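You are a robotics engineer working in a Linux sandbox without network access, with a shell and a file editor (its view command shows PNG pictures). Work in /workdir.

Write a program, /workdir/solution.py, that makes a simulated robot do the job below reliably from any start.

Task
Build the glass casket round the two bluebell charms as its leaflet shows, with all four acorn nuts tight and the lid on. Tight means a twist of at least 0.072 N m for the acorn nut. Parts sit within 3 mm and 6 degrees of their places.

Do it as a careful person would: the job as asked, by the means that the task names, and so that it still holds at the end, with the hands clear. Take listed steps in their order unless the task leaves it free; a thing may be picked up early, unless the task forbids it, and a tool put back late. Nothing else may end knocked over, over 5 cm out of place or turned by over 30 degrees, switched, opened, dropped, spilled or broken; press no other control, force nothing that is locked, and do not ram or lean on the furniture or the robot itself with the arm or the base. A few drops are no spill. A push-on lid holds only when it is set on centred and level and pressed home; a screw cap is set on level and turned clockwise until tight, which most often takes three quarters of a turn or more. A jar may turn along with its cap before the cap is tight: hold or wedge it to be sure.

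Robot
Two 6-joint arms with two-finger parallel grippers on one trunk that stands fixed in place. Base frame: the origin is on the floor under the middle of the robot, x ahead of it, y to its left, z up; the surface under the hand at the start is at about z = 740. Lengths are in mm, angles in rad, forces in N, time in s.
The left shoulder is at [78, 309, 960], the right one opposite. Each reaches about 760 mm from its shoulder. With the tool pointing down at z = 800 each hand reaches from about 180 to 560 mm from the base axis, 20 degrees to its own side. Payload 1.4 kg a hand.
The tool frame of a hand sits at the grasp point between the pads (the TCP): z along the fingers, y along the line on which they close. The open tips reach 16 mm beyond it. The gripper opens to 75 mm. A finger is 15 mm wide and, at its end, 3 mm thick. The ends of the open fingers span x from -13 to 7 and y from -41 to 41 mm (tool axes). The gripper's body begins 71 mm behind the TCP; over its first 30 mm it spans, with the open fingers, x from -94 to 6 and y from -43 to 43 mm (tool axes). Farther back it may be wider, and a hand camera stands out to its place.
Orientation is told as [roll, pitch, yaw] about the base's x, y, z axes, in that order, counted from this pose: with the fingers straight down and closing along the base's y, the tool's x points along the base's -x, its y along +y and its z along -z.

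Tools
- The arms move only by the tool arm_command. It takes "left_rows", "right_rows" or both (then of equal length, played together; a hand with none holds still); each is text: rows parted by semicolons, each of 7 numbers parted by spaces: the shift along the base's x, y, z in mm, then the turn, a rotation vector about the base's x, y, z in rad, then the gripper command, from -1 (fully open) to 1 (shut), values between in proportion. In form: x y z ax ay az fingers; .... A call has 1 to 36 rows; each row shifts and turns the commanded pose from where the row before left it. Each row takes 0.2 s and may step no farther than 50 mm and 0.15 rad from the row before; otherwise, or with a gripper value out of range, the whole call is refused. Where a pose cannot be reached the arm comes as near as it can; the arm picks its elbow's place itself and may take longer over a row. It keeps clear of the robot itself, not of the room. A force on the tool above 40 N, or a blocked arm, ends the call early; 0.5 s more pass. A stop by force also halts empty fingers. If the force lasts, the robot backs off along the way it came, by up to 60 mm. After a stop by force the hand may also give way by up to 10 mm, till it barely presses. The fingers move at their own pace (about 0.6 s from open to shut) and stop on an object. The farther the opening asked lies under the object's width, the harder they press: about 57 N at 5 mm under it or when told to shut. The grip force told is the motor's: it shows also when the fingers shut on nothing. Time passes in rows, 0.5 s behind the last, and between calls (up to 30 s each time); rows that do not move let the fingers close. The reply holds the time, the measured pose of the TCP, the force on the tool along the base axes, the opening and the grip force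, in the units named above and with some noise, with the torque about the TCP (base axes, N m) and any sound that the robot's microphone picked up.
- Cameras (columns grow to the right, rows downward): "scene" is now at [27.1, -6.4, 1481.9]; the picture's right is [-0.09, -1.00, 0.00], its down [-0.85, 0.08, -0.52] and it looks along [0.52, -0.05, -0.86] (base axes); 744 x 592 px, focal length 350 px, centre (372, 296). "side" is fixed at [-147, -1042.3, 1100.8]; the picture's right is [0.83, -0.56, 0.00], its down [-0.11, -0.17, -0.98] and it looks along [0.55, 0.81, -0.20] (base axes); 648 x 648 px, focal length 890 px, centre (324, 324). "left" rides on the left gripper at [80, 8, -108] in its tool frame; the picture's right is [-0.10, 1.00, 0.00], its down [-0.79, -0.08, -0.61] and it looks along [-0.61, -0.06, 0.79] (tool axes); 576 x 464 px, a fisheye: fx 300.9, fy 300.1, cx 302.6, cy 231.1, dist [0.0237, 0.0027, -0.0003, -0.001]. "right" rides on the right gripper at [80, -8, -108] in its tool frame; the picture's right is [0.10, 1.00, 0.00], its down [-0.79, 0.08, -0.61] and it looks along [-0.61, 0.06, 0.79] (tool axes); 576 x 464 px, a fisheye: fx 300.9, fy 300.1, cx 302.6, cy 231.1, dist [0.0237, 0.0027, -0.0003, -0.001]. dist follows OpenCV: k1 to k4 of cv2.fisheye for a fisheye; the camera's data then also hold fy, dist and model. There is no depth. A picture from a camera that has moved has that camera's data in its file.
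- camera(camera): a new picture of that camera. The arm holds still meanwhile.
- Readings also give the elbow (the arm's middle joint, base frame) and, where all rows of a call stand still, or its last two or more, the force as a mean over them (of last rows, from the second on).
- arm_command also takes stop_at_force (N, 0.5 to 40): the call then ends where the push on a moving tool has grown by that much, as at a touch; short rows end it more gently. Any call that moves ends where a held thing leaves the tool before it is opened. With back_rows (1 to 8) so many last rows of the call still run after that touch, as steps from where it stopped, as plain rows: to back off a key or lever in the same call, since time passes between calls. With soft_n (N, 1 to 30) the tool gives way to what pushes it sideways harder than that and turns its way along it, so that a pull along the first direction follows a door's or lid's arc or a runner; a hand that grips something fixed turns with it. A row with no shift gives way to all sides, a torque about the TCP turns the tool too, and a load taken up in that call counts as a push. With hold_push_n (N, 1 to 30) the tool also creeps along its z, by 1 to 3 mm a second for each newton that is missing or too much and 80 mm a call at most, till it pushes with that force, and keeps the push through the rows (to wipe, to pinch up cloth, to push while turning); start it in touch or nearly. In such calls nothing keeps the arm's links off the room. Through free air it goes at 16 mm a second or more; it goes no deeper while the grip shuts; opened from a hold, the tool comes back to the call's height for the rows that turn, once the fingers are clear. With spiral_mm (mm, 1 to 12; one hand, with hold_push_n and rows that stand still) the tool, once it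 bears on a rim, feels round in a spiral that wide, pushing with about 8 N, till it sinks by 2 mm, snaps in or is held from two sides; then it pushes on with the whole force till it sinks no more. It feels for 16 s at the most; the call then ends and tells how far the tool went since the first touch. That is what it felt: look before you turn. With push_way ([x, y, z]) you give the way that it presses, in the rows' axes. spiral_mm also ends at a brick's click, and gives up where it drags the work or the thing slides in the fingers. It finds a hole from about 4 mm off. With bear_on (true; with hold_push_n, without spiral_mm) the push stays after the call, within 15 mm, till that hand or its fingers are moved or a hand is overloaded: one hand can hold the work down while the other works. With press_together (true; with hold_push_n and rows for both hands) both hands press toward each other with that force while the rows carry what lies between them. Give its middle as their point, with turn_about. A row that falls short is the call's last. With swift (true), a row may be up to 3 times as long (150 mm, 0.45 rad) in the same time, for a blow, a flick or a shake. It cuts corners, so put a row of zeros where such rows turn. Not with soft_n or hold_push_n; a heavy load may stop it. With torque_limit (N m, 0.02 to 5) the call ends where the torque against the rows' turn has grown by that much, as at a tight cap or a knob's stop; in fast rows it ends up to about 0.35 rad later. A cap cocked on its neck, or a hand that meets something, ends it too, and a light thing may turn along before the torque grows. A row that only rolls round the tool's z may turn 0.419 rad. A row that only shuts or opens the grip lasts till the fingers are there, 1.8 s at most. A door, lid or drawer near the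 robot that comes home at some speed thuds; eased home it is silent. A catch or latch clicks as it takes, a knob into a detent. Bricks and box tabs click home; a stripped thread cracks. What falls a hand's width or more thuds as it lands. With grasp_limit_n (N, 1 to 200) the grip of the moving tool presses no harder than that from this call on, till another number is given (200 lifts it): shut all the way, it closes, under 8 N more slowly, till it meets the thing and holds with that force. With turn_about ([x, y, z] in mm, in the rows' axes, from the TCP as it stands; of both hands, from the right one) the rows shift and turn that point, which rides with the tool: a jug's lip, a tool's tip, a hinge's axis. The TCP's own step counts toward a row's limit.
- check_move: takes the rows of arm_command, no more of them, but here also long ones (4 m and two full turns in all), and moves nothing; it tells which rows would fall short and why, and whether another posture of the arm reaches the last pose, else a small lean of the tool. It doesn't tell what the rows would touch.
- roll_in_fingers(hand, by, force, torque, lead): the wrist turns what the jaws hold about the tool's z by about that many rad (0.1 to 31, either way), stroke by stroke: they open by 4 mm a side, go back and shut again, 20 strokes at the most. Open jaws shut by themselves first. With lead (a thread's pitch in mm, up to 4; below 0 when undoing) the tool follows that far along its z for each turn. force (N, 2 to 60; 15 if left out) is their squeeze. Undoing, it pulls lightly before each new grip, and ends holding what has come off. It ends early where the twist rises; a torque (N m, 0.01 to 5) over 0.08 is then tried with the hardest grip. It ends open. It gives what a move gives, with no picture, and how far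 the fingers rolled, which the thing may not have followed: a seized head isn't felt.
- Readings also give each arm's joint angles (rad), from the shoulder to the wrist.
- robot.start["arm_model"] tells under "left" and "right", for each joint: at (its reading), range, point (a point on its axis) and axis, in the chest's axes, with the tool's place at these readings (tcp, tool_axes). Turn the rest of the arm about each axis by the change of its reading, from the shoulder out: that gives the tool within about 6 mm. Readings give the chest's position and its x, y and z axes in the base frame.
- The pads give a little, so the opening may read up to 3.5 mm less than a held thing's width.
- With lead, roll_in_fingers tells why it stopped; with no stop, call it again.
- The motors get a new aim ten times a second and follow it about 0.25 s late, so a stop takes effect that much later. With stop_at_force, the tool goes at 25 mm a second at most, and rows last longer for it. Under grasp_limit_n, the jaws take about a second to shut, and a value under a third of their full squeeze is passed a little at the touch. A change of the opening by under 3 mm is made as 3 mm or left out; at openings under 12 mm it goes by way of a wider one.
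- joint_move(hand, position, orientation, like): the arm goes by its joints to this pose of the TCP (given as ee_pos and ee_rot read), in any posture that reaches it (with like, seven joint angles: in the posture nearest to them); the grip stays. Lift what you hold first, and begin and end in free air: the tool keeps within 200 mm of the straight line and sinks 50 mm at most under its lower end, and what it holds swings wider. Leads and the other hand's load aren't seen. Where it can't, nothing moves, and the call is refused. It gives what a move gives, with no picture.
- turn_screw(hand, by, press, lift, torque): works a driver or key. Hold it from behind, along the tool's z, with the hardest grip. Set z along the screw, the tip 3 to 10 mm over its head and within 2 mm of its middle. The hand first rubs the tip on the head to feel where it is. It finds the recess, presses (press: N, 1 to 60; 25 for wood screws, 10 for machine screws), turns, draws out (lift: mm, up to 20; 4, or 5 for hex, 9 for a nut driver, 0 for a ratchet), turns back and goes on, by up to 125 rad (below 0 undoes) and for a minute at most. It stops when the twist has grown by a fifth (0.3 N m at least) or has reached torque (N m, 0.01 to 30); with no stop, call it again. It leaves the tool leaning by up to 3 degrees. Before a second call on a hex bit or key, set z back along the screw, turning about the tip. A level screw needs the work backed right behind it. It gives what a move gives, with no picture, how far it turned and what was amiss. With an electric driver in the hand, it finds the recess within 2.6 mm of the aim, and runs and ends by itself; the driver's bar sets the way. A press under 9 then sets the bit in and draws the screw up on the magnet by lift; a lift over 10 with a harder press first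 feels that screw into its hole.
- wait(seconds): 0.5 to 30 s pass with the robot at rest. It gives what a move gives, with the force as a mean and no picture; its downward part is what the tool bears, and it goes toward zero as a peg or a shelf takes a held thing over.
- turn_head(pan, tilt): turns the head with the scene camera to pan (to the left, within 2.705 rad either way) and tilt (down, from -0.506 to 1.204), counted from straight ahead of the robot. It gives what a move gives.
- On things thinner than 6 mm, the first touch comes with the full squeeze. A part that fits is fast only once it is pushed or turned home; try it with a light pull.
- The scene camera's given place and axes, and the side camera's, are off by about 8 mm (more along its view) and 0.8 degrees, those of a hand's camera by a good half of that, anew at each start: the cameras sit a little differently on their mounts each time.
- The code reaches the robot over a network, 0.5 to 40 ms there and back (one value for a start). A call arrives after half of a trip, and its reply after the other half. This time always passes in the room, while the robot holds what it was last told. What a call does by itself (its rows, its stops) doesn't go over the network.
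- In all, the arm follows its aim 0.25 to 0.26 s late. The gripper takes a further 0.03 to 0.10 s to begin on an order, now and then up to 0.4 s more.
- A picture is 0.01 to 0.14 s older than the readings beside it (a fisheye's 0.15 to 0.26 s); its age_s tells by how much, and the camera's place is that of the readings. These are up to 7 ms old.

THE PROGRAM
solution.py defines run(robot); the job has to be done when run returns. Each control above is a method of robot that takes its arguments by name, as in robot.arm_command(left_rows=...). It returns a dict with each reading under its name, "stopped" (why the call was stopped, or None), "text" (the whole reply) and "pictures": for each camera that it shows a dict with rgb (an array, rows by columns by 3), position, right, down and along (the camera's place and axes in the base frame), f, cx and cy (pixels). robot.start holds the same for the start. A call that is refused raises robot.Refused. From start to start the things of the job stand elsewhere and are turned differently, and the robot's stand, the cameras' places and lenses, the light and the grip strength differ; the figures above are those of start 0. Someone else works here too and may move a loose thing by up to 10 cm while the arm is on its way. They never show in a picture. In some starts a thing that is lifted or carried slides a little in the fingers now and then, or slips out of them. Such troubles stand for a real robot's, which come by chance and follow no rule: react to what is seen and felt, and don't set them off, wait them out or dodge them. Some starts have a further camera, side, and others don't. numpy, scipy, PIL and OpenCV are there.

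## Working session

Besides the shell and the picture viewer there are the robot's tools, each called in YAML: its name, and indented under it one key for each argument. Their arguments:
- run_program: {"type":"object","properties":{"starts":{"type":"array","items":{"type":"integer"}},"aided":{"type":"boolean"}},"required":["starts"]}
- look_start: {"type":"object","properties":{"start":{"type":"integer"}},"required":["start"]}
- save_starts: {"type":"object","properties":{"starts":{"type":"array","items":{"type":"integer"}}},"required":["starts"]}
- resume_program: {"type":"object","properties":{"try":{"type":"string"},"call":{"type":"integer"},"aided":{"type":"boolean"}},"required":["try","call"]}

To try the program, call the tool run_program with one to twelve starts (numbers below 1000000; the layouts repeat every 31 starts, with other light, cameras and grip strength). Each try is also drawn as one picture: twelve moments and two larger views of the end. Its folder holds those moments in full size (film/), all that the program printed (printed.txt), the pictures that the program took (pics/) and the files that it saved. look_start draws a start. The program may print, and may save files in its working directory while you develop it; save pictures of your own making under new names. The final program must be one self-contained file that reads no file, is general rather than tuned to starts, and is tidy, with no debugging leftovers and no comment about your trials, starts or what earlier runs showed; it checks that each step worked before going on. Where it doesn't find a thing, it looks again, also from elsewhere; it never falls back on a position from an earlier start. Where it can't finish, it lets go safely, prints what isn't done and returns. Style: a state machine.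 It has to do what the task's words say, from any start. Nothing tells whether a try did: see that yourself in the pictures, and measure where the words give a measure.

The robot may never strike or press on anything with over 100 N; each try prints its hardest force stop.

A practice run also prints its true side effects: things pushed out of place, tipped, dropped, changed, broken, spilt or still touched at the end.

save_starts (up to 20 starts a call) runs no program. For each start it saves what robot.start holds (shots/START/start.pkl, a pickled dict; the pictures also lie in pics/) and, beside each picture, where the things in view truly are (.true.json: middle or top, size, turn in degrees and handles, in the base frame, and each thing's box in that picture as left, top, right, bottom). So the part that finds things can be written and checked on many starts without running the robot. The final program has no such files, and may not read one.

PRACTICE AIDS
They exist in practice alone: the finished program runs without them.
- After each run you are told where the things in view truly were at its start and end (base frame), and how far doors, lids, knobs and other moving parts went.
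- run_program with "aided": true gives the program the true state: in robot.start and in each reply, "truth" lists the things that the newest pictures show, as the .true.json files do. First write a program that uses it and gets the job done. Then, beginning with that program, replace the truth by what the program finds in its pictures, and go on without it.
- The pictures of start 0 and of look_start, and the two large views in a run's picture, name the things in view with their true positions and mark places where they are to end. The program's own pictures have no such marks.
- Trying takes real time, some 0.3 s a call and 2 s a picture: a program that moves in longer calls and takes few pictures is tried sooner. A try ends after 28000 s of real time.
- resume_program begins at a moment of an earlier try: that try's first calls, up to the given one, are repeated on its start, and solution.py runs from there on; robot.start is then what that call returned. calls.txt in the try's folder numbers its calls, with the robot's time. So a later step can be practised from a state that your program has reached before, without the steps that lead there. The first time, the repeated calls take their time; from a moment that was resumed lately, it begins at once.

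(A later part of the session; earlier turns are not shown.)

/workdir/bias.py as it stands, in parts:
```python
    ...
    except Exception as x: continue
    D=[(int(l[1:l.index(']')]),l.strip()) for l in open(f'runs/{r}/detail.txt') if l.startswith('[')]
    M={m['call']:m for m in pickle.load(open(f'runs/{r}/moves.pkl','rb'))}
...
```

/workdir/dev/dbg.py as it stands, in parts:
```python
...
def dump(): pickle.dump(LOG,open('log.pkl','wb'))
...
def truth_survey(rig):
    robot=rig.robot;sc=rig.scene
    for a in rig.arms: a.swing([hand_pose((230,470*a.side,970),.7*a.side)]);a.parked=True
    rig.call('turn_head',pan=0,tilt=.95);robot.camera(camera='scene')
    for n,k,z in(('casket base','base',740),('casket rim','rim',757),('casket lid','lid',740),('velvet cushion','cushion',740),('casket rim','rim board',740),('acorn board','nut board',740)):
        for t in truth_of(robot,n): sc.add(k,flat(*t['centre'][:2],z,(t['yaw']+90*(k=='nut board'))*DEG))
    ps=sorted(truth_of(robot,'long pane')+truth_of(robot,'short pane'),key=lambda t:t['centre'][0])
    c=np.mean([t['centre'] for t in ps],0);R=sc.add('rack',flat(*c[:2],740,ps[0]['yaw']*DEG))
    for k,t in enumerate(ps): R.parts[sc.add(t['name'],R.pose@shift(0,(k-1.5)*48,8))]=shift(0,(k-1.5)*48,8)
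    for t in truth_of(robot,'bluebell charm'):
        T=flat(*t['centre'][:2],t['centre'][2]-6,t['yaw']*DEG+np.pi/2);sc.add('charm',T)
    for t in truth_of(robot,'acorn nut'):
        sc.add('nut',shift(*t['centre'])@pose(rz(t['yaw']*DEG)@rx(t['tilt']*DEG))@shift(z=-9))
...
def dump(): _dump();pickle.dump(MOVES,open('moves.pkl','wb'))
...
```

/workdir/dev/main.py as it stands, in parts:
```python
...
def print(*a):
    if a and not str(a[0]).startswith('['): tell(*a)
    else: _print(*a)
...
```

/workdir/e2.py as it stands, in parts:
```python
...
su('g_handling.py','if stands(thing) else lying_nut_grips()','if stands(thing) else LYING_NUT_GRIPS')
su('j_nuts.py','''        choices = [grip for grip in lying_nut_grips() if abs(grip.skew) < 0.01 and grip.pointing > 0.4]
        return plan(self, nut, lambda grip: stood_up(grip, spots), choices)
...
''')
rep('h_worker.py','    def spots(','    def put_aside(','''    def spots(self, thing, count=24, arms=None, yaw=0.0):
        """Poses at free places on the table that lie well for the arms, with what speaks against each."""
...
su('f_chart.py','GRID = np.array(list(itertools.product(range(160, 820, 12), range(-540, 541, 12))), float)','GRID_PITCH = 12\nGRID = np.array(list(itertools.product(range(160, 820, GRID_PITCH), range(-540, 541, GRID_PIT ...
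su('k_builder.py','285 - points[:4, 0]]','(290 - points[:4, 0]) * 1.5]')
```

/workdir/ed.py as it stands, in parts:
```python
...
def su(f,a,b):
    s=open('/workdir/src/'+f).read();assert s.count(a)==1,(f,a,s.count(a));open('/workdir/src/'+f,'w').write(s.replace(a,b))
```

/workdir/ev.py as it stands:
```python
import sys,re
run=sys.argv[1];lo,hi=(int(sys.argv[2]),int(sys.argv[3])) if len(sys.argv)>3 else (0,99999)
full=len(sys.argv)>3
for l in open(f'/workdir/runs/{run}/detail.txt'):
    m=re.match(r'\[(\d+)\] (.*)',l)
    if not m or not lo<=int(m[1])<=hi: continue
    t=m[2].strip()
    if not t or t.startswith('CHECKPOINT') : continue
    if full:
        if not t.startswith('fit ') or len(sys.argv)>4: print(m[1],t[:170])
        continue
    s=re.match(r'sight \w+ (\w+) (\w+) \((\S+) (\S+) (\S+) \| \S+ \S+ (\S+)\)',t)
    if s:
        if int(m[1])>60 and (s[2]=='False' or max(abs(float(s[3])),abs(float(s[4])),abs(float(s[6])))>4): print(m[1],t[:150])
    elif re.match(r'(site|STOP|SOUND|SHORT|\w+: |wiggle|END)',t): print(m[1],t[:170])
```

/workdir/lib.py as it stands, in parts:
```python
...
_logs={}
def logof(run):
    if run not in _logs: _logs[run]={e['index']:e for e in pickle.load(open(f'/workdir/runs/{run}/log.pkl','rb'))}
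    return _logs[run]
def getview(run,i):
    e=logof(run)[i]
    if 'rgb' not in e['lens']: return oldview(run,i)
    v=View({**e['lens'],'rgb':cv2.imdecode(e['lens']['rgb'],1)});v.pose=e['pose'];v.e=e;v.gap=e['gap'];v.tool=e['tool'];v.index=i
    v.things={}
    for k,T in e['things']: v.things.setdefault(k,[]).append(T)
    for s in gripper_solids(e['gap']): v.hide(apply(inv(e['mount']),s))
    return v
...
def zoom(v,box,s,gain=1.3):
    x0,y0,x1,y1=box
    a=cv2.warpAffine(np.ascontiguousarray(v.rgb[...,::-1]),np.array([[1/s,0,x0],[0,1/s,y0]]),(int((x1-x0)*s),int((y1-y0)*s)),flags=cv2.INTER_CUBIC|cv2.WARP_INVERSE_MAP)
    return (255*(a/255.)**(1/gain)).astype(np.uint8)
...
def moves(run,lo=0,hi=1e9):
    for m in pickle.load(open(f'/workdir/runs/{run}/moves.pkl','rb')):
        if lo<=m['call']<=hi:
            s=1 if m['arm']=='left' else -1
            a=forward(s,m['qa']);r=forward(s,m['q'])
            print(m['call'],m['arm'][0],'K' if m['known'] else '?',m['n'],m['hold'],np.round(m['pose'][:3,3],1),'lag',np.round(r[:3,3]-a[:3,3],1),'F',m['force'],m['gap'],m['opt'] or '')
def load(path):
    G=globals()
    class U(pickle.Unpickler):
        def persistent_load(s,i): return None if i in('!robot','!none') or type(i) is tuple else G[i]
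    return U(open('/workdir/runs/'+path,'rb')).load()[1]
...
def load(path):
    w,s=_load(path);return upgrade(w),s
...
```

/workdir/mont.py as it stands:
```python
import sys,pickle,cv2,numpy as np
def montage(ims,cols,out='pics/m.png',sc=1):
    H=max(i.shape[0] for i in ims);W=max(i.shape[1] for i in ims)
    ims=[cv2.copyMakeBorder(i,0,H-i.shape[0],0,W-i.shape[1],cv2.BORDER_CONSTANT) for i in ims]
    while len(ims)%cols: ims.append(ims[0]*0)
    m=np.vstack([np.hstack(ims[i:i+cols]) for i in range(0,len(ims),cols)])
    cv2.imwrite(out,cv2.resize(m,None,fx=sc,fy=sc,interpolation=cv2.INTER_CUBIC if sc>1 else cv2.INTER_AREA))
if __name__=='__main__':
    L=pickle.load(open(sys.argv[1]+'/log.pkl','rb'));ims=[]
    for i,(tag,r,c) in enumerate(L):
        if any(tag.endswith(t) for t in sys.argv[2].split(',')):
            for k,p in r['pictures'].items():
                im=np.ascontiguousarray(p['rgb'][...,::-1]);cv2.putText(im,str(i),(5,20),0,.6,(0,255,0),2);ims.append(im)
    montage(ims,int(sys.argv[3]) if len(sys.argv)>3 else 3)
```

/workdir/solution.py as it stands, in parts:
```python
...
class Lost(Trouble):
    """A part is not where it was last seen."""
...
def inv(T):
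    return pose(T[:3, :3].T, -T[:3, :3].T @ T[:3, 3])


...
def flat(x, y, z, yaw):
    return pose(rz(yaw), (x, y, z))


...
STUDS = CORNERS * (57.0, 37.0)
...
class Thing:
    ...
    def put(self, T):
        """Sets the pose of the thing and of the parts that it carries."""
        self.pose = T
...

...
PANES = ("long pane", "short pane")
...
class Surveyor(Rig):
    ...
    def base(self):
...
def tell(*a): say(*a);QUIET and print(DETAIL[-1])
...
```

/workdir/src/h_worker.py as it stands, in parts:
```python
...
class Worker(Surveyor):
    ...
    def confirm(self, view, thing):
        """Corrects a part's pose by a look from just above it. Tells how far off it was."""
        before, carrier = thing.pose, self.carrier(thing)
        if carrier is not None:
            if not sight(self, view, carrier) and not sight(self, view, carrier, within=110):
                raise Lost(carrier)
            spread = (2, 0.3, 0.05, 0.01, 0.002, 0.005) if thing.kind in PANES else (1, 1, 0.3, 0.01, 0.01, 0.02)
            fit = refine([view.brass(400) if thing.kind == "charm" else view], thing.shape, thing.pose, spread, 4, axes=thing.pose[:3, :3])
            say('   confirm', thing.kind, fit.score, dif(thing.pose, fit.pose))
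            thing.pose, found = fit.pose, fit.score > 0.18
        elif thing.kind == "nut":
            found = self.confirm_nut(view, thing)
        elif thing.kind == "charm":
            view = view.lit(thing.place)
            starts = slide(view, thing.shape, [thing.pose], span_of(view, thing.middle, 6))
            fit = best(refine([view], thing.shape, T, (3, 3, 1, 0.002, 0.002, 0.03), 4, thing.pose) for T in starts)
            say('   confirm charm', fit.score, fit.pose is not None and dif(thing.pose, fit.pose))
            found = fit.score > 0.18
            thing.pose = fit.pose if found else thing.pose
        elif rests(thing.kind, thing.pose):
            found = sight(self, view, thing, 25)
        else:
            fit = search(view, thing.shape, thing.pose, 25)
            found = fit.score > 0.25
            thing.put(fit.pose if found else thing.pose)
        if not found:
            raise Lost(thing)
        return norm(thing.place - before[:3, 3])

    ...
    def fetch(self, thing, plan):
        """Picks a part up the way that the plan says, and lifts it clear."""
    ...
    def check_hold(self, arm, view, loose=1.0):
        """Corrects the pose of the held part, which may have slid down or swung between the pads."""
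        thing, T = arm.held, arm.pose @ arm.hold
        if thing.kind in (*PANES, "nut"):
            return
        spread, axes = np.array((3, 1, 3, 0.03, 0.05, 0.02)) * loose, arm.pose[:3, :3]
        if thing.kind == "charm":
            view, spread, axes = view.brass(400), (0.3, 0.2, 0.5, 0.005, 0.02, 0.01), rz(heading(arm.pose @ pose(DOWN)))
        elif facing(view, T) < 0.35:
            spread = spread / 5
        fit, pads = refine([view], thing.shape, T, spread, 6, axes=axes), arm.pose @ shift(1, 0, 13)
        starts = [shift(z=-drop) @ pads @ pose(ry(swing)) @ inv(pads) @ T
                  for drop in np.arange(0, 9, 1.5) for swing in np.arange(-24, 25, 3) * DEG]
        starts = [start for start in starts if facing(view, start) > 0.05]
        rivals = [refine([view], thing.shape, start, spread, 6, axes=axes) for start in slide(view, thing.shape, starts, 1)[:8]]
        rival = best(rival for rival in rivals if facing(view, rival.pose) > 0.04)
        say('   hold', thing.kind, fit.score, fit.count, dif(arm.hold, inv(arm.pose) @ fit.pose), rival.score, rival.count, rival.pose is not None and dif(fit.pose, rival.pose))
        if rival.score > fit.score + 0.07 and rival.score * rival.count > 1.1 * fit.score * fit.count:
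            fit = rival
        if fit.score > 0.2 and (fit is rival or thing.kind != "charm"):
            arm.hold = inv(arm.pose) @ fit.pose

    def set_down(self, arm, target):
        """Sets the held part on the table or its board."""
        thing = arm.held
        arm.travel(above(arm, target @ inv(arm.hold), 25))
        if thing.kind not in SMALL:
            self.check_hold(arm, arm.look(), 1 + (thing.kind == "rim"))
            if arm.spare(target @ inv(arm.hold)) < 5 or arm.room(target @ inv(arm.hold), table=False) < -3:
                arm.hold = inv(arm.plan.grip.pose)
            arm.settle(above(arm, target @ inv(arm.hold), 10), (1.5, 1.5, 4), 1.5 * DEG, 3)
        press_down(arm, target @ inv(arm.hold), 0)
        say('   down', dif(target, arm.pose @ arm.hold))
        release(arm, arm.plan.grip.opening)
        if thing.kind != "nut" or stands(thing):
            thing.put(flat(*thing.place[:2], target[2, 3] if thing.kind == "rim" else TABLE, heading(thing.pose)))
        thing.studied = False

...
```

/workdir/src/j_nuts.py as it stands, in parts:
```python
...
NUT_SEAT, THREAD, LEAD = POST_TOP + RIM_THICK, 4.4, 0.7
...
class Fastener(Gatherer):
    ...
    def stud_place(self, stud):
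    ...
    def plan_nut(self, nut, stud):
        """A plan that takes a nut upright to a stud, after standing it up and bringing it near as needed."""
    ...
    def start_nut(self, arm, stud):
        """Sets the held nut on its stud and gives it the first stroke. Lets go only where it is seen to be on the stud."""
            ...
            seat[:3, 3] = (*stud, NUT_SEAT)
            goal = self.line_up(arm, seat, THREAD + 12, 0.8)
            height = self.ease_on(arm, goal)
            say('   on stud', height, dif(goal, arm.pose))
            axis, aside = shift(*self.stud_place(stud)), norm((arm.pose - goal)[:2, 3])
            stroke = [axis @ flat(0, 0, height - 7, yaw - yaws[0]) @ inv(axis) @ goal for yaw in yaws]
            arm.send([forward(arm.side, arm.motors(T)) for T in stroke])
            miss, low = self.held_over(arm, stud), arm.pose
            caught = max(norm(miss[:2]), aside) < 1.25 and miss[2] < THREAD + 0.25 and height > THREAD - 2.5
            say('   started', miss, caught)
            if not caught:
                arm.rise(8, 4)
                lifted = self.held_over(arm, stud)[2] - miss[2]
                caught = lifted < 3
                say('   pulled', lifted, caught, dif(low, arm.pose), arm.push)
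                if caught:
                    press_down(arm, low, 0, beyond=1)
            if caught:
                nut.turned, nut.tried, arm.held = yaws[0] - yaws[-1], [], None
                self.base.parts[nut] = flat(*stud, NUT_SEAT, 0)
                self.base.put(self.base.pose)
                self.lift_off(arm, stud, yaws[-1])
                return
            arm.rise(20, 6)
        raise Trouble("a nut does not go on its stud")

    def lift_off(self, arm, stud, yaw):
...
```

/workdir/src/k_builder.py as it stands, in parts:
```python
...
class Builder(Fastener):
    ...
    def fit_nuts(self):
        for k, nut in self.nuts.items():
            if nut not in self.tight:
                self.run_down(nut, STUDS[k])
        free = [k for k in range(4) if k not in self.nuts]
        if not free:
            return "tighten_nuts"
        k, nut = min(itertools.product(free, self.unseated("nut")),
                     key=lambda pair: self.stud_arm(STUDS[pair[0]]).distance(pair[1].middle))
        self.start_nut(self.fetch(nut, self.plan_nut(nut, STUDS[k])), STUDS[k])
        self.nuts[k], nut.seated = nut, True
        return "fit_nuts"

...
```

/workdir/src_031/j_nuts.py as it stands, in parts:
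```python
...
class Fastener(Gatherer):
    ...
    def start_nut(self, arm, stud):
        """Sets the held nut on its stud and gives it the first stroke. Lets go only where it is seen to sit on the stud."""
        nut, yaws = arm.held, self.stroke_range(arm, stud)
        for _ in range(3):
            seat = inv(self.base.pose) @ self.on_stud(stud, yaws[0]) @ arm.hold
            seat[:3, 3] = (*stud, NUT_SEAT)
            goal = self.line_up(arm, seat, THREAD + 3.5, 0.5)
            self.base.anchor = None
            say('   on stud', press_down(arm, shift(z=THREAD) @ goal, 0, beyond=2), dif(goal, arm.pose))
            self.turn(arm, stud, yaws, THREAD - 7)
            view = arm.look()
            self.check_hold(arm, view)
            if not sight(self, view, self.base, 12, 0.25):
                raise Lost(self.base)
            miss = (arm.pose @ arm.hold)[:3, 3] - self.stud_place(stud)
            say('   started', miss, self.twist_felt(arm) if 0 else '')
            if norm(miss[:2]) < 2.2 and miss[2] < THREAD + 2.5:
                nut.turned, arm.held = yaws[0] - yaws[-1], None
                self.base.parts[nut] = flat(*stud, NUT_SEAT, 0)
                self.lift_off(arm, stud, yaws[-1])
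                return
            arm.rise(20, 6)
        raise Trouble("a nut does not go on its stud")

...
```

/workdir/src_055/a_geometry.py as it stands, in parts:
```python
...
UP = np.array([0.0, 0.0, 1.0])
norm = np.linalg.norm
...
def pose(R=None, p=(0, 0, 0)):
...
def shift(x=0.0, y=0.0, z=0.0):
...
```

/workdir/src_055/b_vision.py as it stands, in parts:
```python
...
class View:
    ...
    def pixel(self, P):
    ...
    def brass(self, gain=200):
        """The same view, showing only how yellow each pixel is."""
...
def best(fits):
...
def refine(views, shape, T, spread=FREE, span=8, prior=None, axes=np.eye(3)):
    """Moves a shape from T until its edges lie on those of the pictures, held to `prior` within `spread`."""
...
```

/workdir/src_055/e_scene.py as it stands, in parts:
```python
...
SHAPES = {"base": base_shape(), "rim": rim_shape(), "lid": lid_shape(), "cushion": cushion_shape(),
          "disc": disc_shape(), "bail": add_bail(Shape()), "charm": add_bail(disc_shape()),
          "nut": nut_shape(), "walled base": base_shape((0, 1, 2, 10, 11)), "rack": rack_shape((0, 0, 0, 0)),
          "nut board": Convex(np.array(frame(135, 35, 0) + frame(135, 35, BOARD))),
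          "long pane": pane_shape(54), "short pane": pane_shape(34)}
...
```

```bash
cd /workdir && cat > slid.py <<'E'
from lib import *
import lib,re
keep=[]
for r in sys.argv[1:]:
    try: L=logof(r)
    except Exception as x: continue
    D=[(int(l[1:l.index(']')]),l.strip()) for l in open(f'runs/{r}/detail.txt') if l.startswith('[')]
    grips=[c for c,l in D if 'gripped nut' in l]
    miss={c for c,l in D if ' miss [' in l}
    for g in grips:
        nxt=[i for i in L if i>g][:1]
        if not nxt or nxt[0] not in miss or g not in L: continue
        out=[]
        for i in (g,nxt[0]):
            e=L[i]
            if not e.get('truth'): break
            T=e['tool']@L[nxt[0]]['hold'];p=T[:3,3]+9*T[:3,2]
            ns=[t for t in e['truth'] if t['name']=='acorn nut' and norm(np.array(t['centre'])-p)<20]
            if not ns: break
            out.append((ns[0]['centre'][2]-p[2],ns[0]['tilt'],e['gap']))
        if len(out)==2:
            keep.append((r,g,nxt[0],out[1][0]-out[0][0],out[1][1],out[0][2],out[1][2],{i:L[i] for i in (g,nxt[0])}))
    lib._logs.clear()
pickle.dump(keep,open('slid.pkl','wb'))
print(len(keep),np.round(sorted(k[3] for k in keep),1))
for k in keep:
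    if k[3]<-2 or k[4]>2 or abs(k[5]-k[6])>.35: print(k[:3],np.round(k[3:7],1))
E
python3 slid.py $(ls runs | grep '^04[2-9]_\|^05'); grep -c "slipped\|shifted in" runs/04[268]_*/detail.txt runs/055_*/detail.txt | grep -v ":0" | tr '\n' ' '; grep -h "slipped\|shifted in" runs/04[268]_*/detail.txt runs/055_*/detail.txt | cut -d' ' -f2- | sort | uniq -c
```

```text
84 [-8.6 -2.1 -1.9 -1.7 -1.7 -1.7 -1.6 -1.5 -1.4 -1.4 -1.3 -1.3 -1.3 -1.3 -1.2 -1.1 -1.1 -1.1 -1.1 -1.  -1.  -1.  -0.9 -0.9 -0.9 -0.9 -0.9 -0.9 -0.9 -0.9 -0.9 -0.8 -0.8
 -0.8 -0.7 -0.7 -0.7 -0.6 -0.6 -0.6 -0.6 -0.6 -0.5 -0.5 -0.5 -0.5 -0.4 -0.4 -0.4 -0.3 -0.3 -0.3 -0.3 -0.2 -0.2 -0.2 -0.2 -0.2 -0.1 -0.1 -0.1 -0.1 -0.1 -0.  -0.   0.
  0.   0.   0.1  0.1  0.1  0.1  0.2  0.2  0.3  0.3  0.3  0.3  0.4  0.4  0.4  0.5  0.8  1. ]
('055_start198', 1231, 1234) [-2.1  1.  11.4 11.4]
('055_start199', 594, 598) [ 0.1  0.  12.2 11.8]
('056_start203', 864, 868) [-8.6  3.  11.8 10.8]
runs/042_start110/detail.txt:1 runs/042_start120/detail.txt:2 runs/048_start166/detail.txt:1 runs/055_start203/detail.txt:1 runs/055_start206/detail.txt:1 runs/055_start208/detail.txt:1       2 fit_charms: the charm slipped out of the fingers
      2 fit_charms: the rim slipped out of the fingers
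      1 fit_nuts: the nut slipped out of the fingers
      1 fit_rim: the rim slipped out of the fingers
      1 gather_nuts: the lid slipped out of the fingers
```

```bash
cd /workdir && grep -n "^def refine" -A48 src/b_vision.py | head -90; grep -n "def brass" -A10 src/b_vision.py; grep -n "^def slide" -A22 src/b_vision.py
```

```text
243:def refine(views, shape, T, spread=FREE, span=8, prior=None, axes=np.eye(3)):
244-    """Moves a shape from T until its edges lie on those of the pictures, held to `prior` within `spread`."""
245-    prior, axes = T if prior is None else prior, np.kron(np.eye(2), axes)
246-    stiffness = axes @ np.diag(1 / np.square(spread)) @ axes.T
247-    steps = np.diag([0.01] * 3 + [1e-4] * 3)
248-    for reach, sigma in ((8, 6), (6, 4), (4, 3), (3, 2), (2, 1.5), (2, 1), (2, 1)):
249-        if reach > span:
250-            continue
251-        matches = []
252-        for view in views:
253-            points, uv, along, normal = edge_pixels(view, shape, T)
254-            if len(points) >= 12:
255-                offset, strength = nearest_edges(view, uv, along, normal, reach, sigma)
256-                matches.append((view, points, uv + offset[:, None] * normal, normal, strength, offset))
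257-        if not matches:
258-            return Fit(T)
259-        strength, offset = (np.concatenate([match[i] for match in matches]) for i in (4, 5))
260-        for _ in range(2):
261-            trials = [T] + [moved(T, step) for step in steps]
262-            miss = np.hstack([((view.pixel(np.array([apply(A, points) for A in trials])) - target) * normal).sum(2)
263-                              for view, points, target, normal, _, _ in matches])
264-            J = (miss[1:] - miss[0]).T / steps.diagonal()
265-            weight = strength / (1 + (miss[0] / (0.4 * sigma)) ** 2) / (0.5 * sigma) ** 2
266-            information = J.T @ (J * weight[:, None])
267-            pull = J.T @ (weight * miss[0]) + stiffness @ between(prior, T)
268-            T = moved(T, -np.linalg.solve(information + stiffness, pull))
269-    return Fit(T, (strength * np.exp(-0.5 * (offset / 0.6) ** 2)).mean(), len(offset), information)
270-
271-
272-def edge_maps(view):
273-    """Edge strength of the picture for eight directions of the normal."""
274-    if view.maps is None:
275-        gx, gy = (cv2.Sobel(view.image, cv2.CV_32F, *d, scale=1 / 8) for d in ((1, 0), (0, 1)))
276-        xx, xy, yy = (gx * gx).sum(2), (gx * gy).sum(2), (gy * gy).sum(2)
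277-        across = [np.sqrt(abs(xx * np.cos(a) ** 2 + xy * np.sin(2 * a) + yy * np.sin(a) ** 2))
278-                  for a in np.arange(8) * np.pi / 8]
279-        clean = [np.maximum(across[i] - across[i - 4], 0) * (view.hidden == 0) for i in range(8)]
280-        view.maps = [cv2.GaussianBlur((c / (c + 8)).astype(np.float32), (0, 0), 1.2) for c in clean]
281-    return view.maps
282-
283-
284-def slide(view, shape, guesses, span, level=False):
285-    """Slides each guessed pose over the picture, or on its level, to where it fits best; best ones first."""
286-    maps, found = [np.pad(m, span) for m in edge_maps(view)], []
287-    for T in guesses:
288-        points, uv, _, normal = edge_pixels(view, shape, T)
289-        if len(uv) < 12:
290-            continue
291-        bins = np.round(np.arctan2(normal[:, 1], normal[:, 0]) * 8 / np.pi).astype(int) % 8
75:    def brass(self, gain=200):
76-        """The same view, showing only how yellow each pixel is."""
77-        return self.showing(gain * (self.image[..., 1] - self.image[..., 2]) / (self.image.sum(2) + 6))
78-
79-    def showing(self, grey):
80-        view = copy.copy(self)
81-        view.image, view.maps = np.repeat(grey[..., None], 3, 2), None
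82-        return view
83-
84-    def lit(self, place, radius=35.0):
85-        """The same view, brightened so that the surroundings of that place are of middling brightness."""
284:def slide(view, shape, guesses, span, level=False):
285-    """Slides each guessed pose over the picture, or on its level, to where it fits best; best ones first."""
286-    maps, found = [np.pad(m, span) for m in edge_maps(view)], []
287-    for T in guesses:
288-        points, uv, _, normal = edge_pixels(view, shape, T)
289-        if len(uv) < 12:
290-            continue
291-        bins = np.round(np.arctan2(normal[:, 1], normal[:, 0]) * 8 / np.pi).astype(int) % 8
292-        total = sum(maps[b][y:y + 2 * span + 1, x:x + 2 * span + 1]
293-                    for (x, y), b in zip(np.round(uv).astype(int), bins))
294-        move = np.array(np.unravel_index(total.argmax(), total.shape))[::-1] - span
295-        middle = uv.mean(0)
296-        if level:
297-            height = apply(T, points)[:, 2].mean()
298-            change = shift(*(view.on_level(middle + move, height) - view.on_level(middle, height)))
299-        else:
300-            change = view.pose @ pose(rot(np.cross(view.ray(middle), view.ray(middle + move)))) @ inv(view.pose)
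301-        found.append((total.max() / (len(uv) + 20), change @ T))
302-    return [T for _, T in sorted(found, key=lambda f: -f[0])]
303-
304-
305-def search(view, shape, T, span, turns=(-0.08, -0.04, 0, 0.04, 0.08), scales=(0.95, 1, 1.05), **options):
306-    """Fits a shape that lies within `span` pixels of pose T."""
```

```bash
cd /workdir && cat > t2.py <<'E'
from lib import *
import lib
K=pickle.load(open('slid.pkl','rb'))
ims=[];res=[]
for k in K:
    lib._logs[k[0]]=k[7]
    v=getview(k[0],k[2]);T=v.tool@v.e['hold']
    if len(ims)<40 and K.index(k)%2==1:
        c=v.pixel(T[:3,3]+7*UP);box=np.r_[c-(22,30),c+(22,28)];ims.append(zoom(v,box,4))
    out=[]
    for view in (v,v.brass()):
        fits=[refine([view],SHAPES['nut'],shift(z=-d)@T,(0.1,0.1,1,.002,.002,.002),3) for d in np.arange(-9,10,1.5)]
        b=best(fits);out+=[b.pose[2,3]-T[2,3],b.score,fits[6].score]
    res.append((k[3],*out))
res=np.array(res);print(np.round(res[:,1],1));print(np.round(res[:,4],1));print(res[-1]);print(res[abs(res[:,1])>2])
montage(ims,10)
E
OMP_NUM_THREADS=1 python3 t2.py
```

```text
[-0.   7.6  0.8  0.6  0.1 -0.1  1.2  7.7  0.8  0.8  0.5  7.5  0.5 -0.5  0.3  7.6  0.8  0.6  6.8  0.9  0.2  0.3 -0.1  0.9  0.8  0.9 -0.7  0.8 -0.5  0.4 -0.4  0.7  1.
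  0.7  7.3  0.8  0.3  1.2  7.8  0.4  0.7  0.4  0.4  0.9  0.   1.2  0.2 -0.3  0.5  0.6  0.7  0.6  0.6  0.3  0.7  0.7  0.   9.6  1.   0.6  0.5 -1.   0.3  0.9 -0.3  0.7
  0.5  0.5  0.2  1.2  8.4  1.   1.   0.7  0.9  0.7  0.7  0.8  0.2  0.1  0.9  0.4  0.6 -7.2]
[-2.8  0.1  1.3  1.2 -0.5  0.9  0.1 -0.   1.8  1.3 -0.2 -0.2  0.9 -0.6 -0.1 -0.   0.5  1.  -1.  -0.8  0.1 -0.  -0.  -0.4 -0.1  0.3 -1.5 -0.8 -0.4 -0.2 -0.8 -0.8  0.2
 -1.  -0.4  1.4  0.6  0.6  0.4  0.2  0.9 -0.5  1.2 -0.5  0.9  0.5  0.7 -0.5 -0.5  1.4  0.2  1.1  0.  -0.6  1.2  0.8  0.2 -0.1  0.2  0.1 -0.5 -2.5 -0.6  0.8 -0.3 -0.7
  0.7  1.5 -0.1 -0.  -0.7 -0.2 -0.   0.4  0.3  0.3  0.8  1.3  0.4 -0.1 -0.1  0.9 -0.5 -9.1]
[-8.55 -7.24  0.37  0.29 -9.13  0.24  0.08]
[[-0.63  7.61  0.48  0.22  0.13  0.35  0.35]
 [ 0.08  7.68  0.39  0.37 -0.05  0.46  0.46]
 [-0.01  7.54  0.28  0.26 -0.15  0.34  0.34]
 [-0.01  7.58  0.39  0.39 -0.05  0.33  0.33]
 [ 0.41  6.81  0.36  0.35 -1.03  0.42  0.41]
 [-0.87  7.26  0.32  0.24 -0.35  0.39  0.39]
 [-0.76  7.76  0.41  0.38  0.37  0.41  0.41]
 [-1.38  9.62  0.27  0.25 -0.13  0.46  0.46]
 [-0.81  8.4   0.36  0.32 -0.69  0.49  0.48]
 [-8.55 -7.24  0.37  0.29 -9.13  0.24  0.08]]
```

View /workdir/pics/m.png

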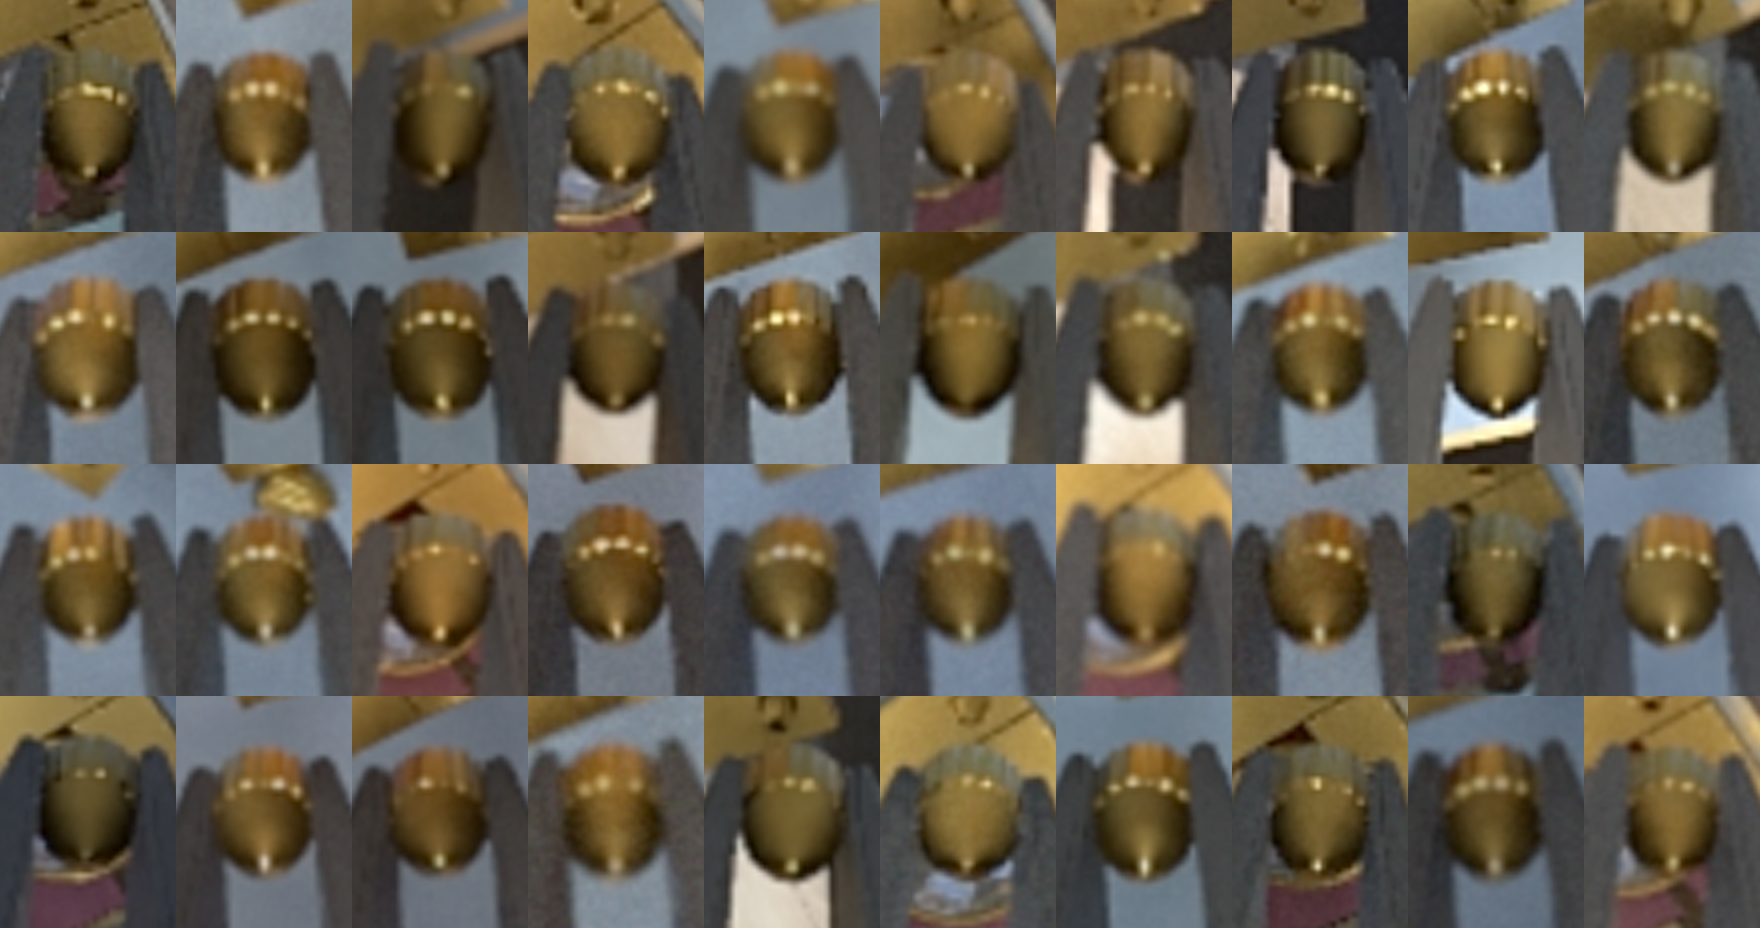

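```bash
cd /workdir && cat > e1.py <<'E'
from ed import *
su('h_worker.py','''        if thing.kind in (*PANES, "nut"):
            return
''','''        if thing.kind == "nut":
            return self.check_nut(arm, view.brass())
        if thing.kind in PANES:
            return
''')
su('h_worker.py','''    def set_down(self, arm, target):''','''    def check_nut(self, arm, view):
        """A nut that has slid down between the pads has to be taken anew."""
        T = arm.pose @ arm.hold
        fits = [refine([view], SHAPES["nut"], shift(z=-drop) @ T, (0.1, 0.1, 1, 0.002, 0.002, 0.002), 3) for drop in np.arange(0, 11, 1.5)]
        say('   nut hold', best(fits).pose[2, 3] - T[2, 3], best(fits).score, fits[0].score)
        if best(fits).pose[2, 3] < T[2, 3] - 3.2 and best(fits).score > fits[0].score + 0.07:
            arm.hold = inv(arm.pose) @ best(fits).pose
            raise Lost(arm.held, "has shifted in the fingers")

    def set_down(self, arm, target):''')
su('j_nuts.py','''                nut.turned, nut.tried, arm.held = yaws[0] - yaws[-1], [], None
                self.base.parts[nut] = flat(*stud, NUT_SEAT, 0)
                self.base.put(self.base.pose)
                self.lift_off(arm, stud, yaws[-1])
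                return
''','''                nut.turned, arm.held = yaws[0] - yaws[-1], None
                return self.lift_off(arm, stud, yaws[-1])
''')
su('k_builder.py','''        self.start_nut(self.fetch(nut, self.plan_nut(nut, STUDS[k])), STUDS[k])
        self.nuts[k], nut.seated = nut, True
''','''        arm = self.fetch(nut, self.plan_nut(nut, STUDS[k]))
        nut.turned, nut.tried = 0.0, []
        try:
            self.start_nut(arm, STUDS[k])
        except Lost:
            # A nut that has left the fingers right over its stud may have stayed there. The next grip will tell.
            if arm.held is not None or norm((arm.pose[:3, 3] - self.stud_place(STUDS[k]))[:2]) > 6:
                raise
        self.nuts[k], nut.seated, self.base.parts[nut] = nut, True, flat(*STUDS[k], NUT_SEAT, 0)
        self.base.put(self.base.pose)
''')
E
python3 e1.py; cat > t2.py <<'E'
from lib import *
import lib
say=lambda *a:None
K=pickle.load(open('slid.pkl','rb'))
for up in (0,2,4,6,8):
    n=0
    for k in K[:-1]:
        lib._logs[k[0]]=k[7]
        v=getview(k[0],k[2]);T=shift(z=up)@v.tool@v.e['hold'];view=v.brass()
        fits = [refine([view], SHAPES["nut"], shift(z=-drop) @ T, (0.1, 0.1, 1, 0.002, 0.002, 0.002), 3) for drop in np.arange(0, 11, 1.5)]
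        n+=best(fits).pose[2, 3] < T[2, 3] - 3.2 and best(fits).score > fits[0].score + 0.07
    print(up,n,len(K)-1)
E
OMP_NUM_THREADS=1 python3 t2.py; python3 build.py dbg runs/055_start203/ck_0803_recover.pkl QUIET=True MAXSET=10 'STOP_AT="tighten_nuts"' main && sed -i 's/aside) < 1.25 and/aside) < 0 and/' solution.py; python3 lint.py | grep -v ^unused
```

```text
0 0 83
2 2 83
4 66 83
6 82 83
8 83 83
055_start203 call 803 time 1334.8
undefined traceback in step
set()
```

resume_program:
  try: "055_start203"
  call: 803
  aided: true

```text
start 203: the program ran to its end; ended at 2284 s after 401 calls; force stops 1, the hardest at 40 N; side effects: none; picture: runs/057_start203/film.png
truly, at the start (base frame, mm): casket base middle [525.0, 17.0, 773.0], turned -80.0 degrees; velvet cushion middle [351.0, 33.0, 746.0], turned 123.0 degrees; bluebell charm middle [699.0, -164.0, 746.0], turned -174.0 degrees; bluebell charm middle [644.0, -300.0, 750.0], turned -82.0 degrees; long pane middle [572.0, 185.0, 771.0], turned -115.0 degrees; short pane middle [528.0, 205.0, 771.0], turned -115.0 degrees; long pane middle [485.0, 225.0, 771.0], turned -115.0 degrees; short pane middle [441.0, 245.0, 771.0], turned -115.0 degrees; casket rim middle [567.0, -164.0, 759.0], turned -90.0 degrees; casket lid middle [415.0, -123.0, 753.0], turned 179.0 degrees; acorn nut middle [360.0, -435.0, 747.0], turned -175.0 degrees; acorn nut middle [450.0, -210.0, 747.0], turned -62.0 degrees; acorn nut middle [445.0, -298.0, 755.0], turned 39.0 degrees; acorn nut middle [400.0, -394.0, 747.0], turned 119.0 degrees; acorn board middle [499.0, -309.0, 744.0], turned -86.0 degrees; fluted bead middle [460.0, -395.0, 752.0], turned 0.0 degrees
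truly, at the end (base frame, mm): casket base middle [334.0, -94.0, 770.0], turned 0.0 degrees; velvet cushion middle [334.0, -94.0, 754.0], turned 180.0 degrees; bluebell charm middle [357.0, -104.0, 765.0], turned 178.0 degrees; bluebell charm middle [305.0, -104.0, 761.0], turned 175.0 degrees; long pane middle [333.0, -58.0, 771.0], turned 0.0 degrees; short pane middle [390.0, -95.0, 775.0], turned 90.0 degrees; long pane middle [333.0, -131.0, 771.0], turned 0.0 degrees; short pane middle [276.0, -94.0, 766.0], turned 90.0 degrees; casket rim middle [331.0, -94.0, 796.0], turned 0.0 degrees; casket lid middle [350.0, 193.0, 753.0], turned 91.0 degrees; acorn nut middle [388.0, -57.0, 812.0], turned 120.0 degrees; acorn nut middle [450.0, -210.0, 747.0], turned -62.0 degrees; acorn nut middle [458.0, -299.0, 754.0], turned 7.0 degrees; acorn nut middle [387.0, -131.0, 815.0], turned -157.0 degrees; glass pearl middle [460.0, -495.0, 755.0], turned 0.0 degrees; faceted bead middle [460.0, -445.0, 758.0], turned 0.0 degrees
[919] fit_nuts: the base is not where it was
[924] recover: the right hand does not get to its place
[928] recover: the right hand does not get to its place
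[983] recover: not found: a nut
[1026] recover: not found: a nut
[1093] recover: not found: a nut
[1136] recover: not found: a nut
[1202] recover: not found: a nut
[1202] Not done. Not in place: lid, nut, nut, nut. Nuts tight: 0 of 4.
[1204] END None setbacks 8 tight 0 seated 9
```

```bash
cd /workdir; python3 ev.py 057_start203 853 945 | grep -v "overview\|STATE" | cut -c1-190 | head -70; python3 - <<'E'
from lib import *
moves('057_start203',903,930)
E
```

```text
854 study r nut 0.82 (393.3 -128.9 740.0 yaw -0.0 slant 0.0) [ 393. -129.]
854 take nut right tilt 0 cost 0.36 (393.3 -128.9 740.0 yaw -0.0 slant 0.0) -> (332.2 -47.4 802.2 yaw 147.9 slant 0.0)
856 confirm nut 0.54 [-0. -0. -0.]
856 refit nut 0.84 (-0.39 -0.02 0.00 | 0.00 -0.00 0.00)
862 touch -0.8 (-0.35 0.17 -0.80 | 0.03 0.04 0.28)
865 gripped nut 0.39 18 (0.09 -0.06 0.00 | 0.00 -0.01 0.07)
869 nut hold -0.49 0.32 0.32
869 sight right base True (0.01 0.32 0.02 | 0.00 0.00 0.17) 24 24
869 miss [ -1.22   1.36 -13.27] [ 0.13 -0.2   0.83]
881 nut hold -0.59 0.46 0.46
881 sight right base True (0.39 -0.44 -0.05 | 0.00 0.00 -0.09) 24 24
881 miss [ 0.71 -0.02  0.84] [ 0.01 -0.02 -0.17]
882 ease (0.64 1.41 8.56 | 0.50 -0.40 0.18)
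884 ease (-0.15 -0.01 8.37 | 0.50 -0.40 0.18)
885 eased (0.08 -0.24 3.59 | 0.51 -0.40 0.07)
887 on stud 3.29 (0.22 0.00 3.29 | 0.51 -0.40 0.11)
890 started [-0.58  0.88  2.92] False
893 pulled 8.74 False (-1.39 -1.26 9.38 | -0.22 0.20 -0.45) -3.68
898 nut hold 2.49 0.34 0.34
898 sight right base True (-0.12 0.15 -0.54 | 0.00 0.00 0.21) None 25
898 miss [ -1.18   1.05 -16.99] [-0.   -0.2   0.77]
901 nut hold -0.94 0.16 0.08
901 sight right base True (-0.06 0.15 0.17 | 0.00 0.00 -0.20) 25 25
901 miss [ 0.22 -0.05 -1.26] [-0.17 -0.04 -0.24]
902 ease (0.49 0.49 7.79 | 0.30 -0.16 0.33)
904 ease (0.29 0.29 7.99 | 0.30 -0.16 0.39)
905 eased (0.13 0.09 3.83 | 0.15 -0.21 0.39)
907 on stud 3.33 (0.02 0.06 3.33 | 0.25 -0.26 0.39)
910 started [-0.53 -0.26  1.14] False
914 pulled 3.55 False (-0.19 -2.20 8.57 | -0.68 -0.05 -0.36) -9.5
919 nut hold -1.63 0.26 0.26
919 sight right base False (0.00 0.00 0.00 | 0.00 0.00 0.00) None None
919 fit_nuts: the base is not where it was
922 SHORT (-4.18 -4.68 -35.41 | -0.44 1.27 -0.45) time: 1564.2
924 SHORT (-4.37 -4.49 -35.51 | -0.44 1.26 -0.45) time: 1566.4
924 recover: the right hand does not get to its place
926 SHORT (-4.45 -4.17 -35.49 | -0.72 1.25 -0.27) time: 1568.8
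928 SHORT (-4.26 -4.17 -35.18 | -0.72 1.14 -0.27) time: 1570.8
928 recover: the right hand does not get to its place
929 STOP arm_command stopped in row 13 (right hand): the force on the tool passed its limit at 40 N (the readings are from after the stop); the commanded pose is now the meas
940 review lid 0.93 0.93 (1.50 4.00 0.00 | 0.00 0.00 1.05)
940 review base -0.28 0.72 (-8.50 -109.00 0.00 | 0.00 0.00 -90.36)
940 review rack 0.81 0.81 (-4.00 -4.00 0.00 | 0.00 0.00 0.33)
942 sight right base True (-14.70 4.46 -0.63 | 0.00 0.00 0.19) None 26
945 review lid 0.93 0.93 (1.50 4.00 0.00 | 0.00 0.00 0.69)
945 review base 0.72 0.72 (15.00 -4.50 0.00 | 0.00 0.00 -0.33)
945 review rack 0.81 0.81 (-4.00 -4.00 0.00 | 0.00 0.00 0.33)
903 r K 2 0 [329.7 -48.9 832.9] lag [-1.  -2.3 -5.6] F [ 0.1  0.2 -0.9] 12.0 
904 r K 6 1 [332.1 -46.5 826.6] lag [1.2 0.6 2.1] F [-0.6  0.3  0.2] 12.0 
905 r K 1 1 [331.9 -46.7 822.4] lag [1.2 0.4 3.5] F [-1.6 -1.7  0.3] 12.0 
906 r K 1 1 [331.8 -46.8 822. ] lag [1.4 0.1 5.6] F [-1.6 -0.9  2.4] 12.0 
907 r K 1 1 [331.8 -46.7 821.9] lag [1.1 0.4 8. ] F [-1.6 -0.3  3.3] 12.0 
908 r K 31 2 [331.  -46.1 820.7] lag [-1.1  1.3  5.9] F [0.2 0.3 3.4] 12.0 
909 r K 0 1 [331.  -46.3 820.6] lag [-1.1  1.1  5.8] F [1.  0.4 3.8] 12.0 
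911 r K 8 1 [330.4 -48.2 823.7] lag [ -2.1  -0.6 -10. ] F [-2.5 -1.4 -3.9] 12.0 
912 r K 2 1 [330.4 -48.9 828.8] lag [-3.1 -3.  -9.8] F [-2.3 -1.7 -4.5] 12.0 
913 r K 0 1 [330.9 -48.5 829.1] lag [-2.6 -2.6 -9.5] F [ 0.3 -0.1 -3.4] 12.0 
915 r K 7 1 [328.1 -50.4 844.7] lag [ -5.6  -4.6 -14. ] F [ 0.2 -0.4 -4.3] 11.5 
916 r K 1 1 [331.  -50.3 851.1] lag [ -5.5  -6.3 -12.2] F [ 2.3  1.1 -2.9] 11.5 
918 r K 51 2 [319.3 -51.4 840.3] lag [-13.8  -4.1 -10.5] F [-2.8 -0.6 -3.3] 11.5 
922 r K 42 2 [ 393.2 -127.3  817.2] lag [ 4.8  3.7 35.5] F [ 2.1  0.5 17.5] 11.5 
924 r K 2 2 [ 393.4 -127.5  817.3] lag [ 5.   3.5 35.6] F [ 1.4 -1.1 18.5] 11.5 
926 r K 2 2 [ 393.5 -127.8  817.3] lag [ 5.1  3.2 35.6] F [ 2.3  0.5 17.7] 11.5 
928 r K 2 2 [ 393.3 -127.8  817. ] lag [ 4.9  3.2 35.3] F [-1.6  0.2 15.5] 11.5 
929 r ? 13 1 [ 388.3 -130.7  820. ] lag [0. 0. 0.] F [-0.1  0.1 -0.2] 11.5 
930 r ? 1 1 [ 389.3 -130.5  819. ] lag [ 0.3 -0.5  1.5] F [-1.2 -1.8  6.2] 11.5 
```

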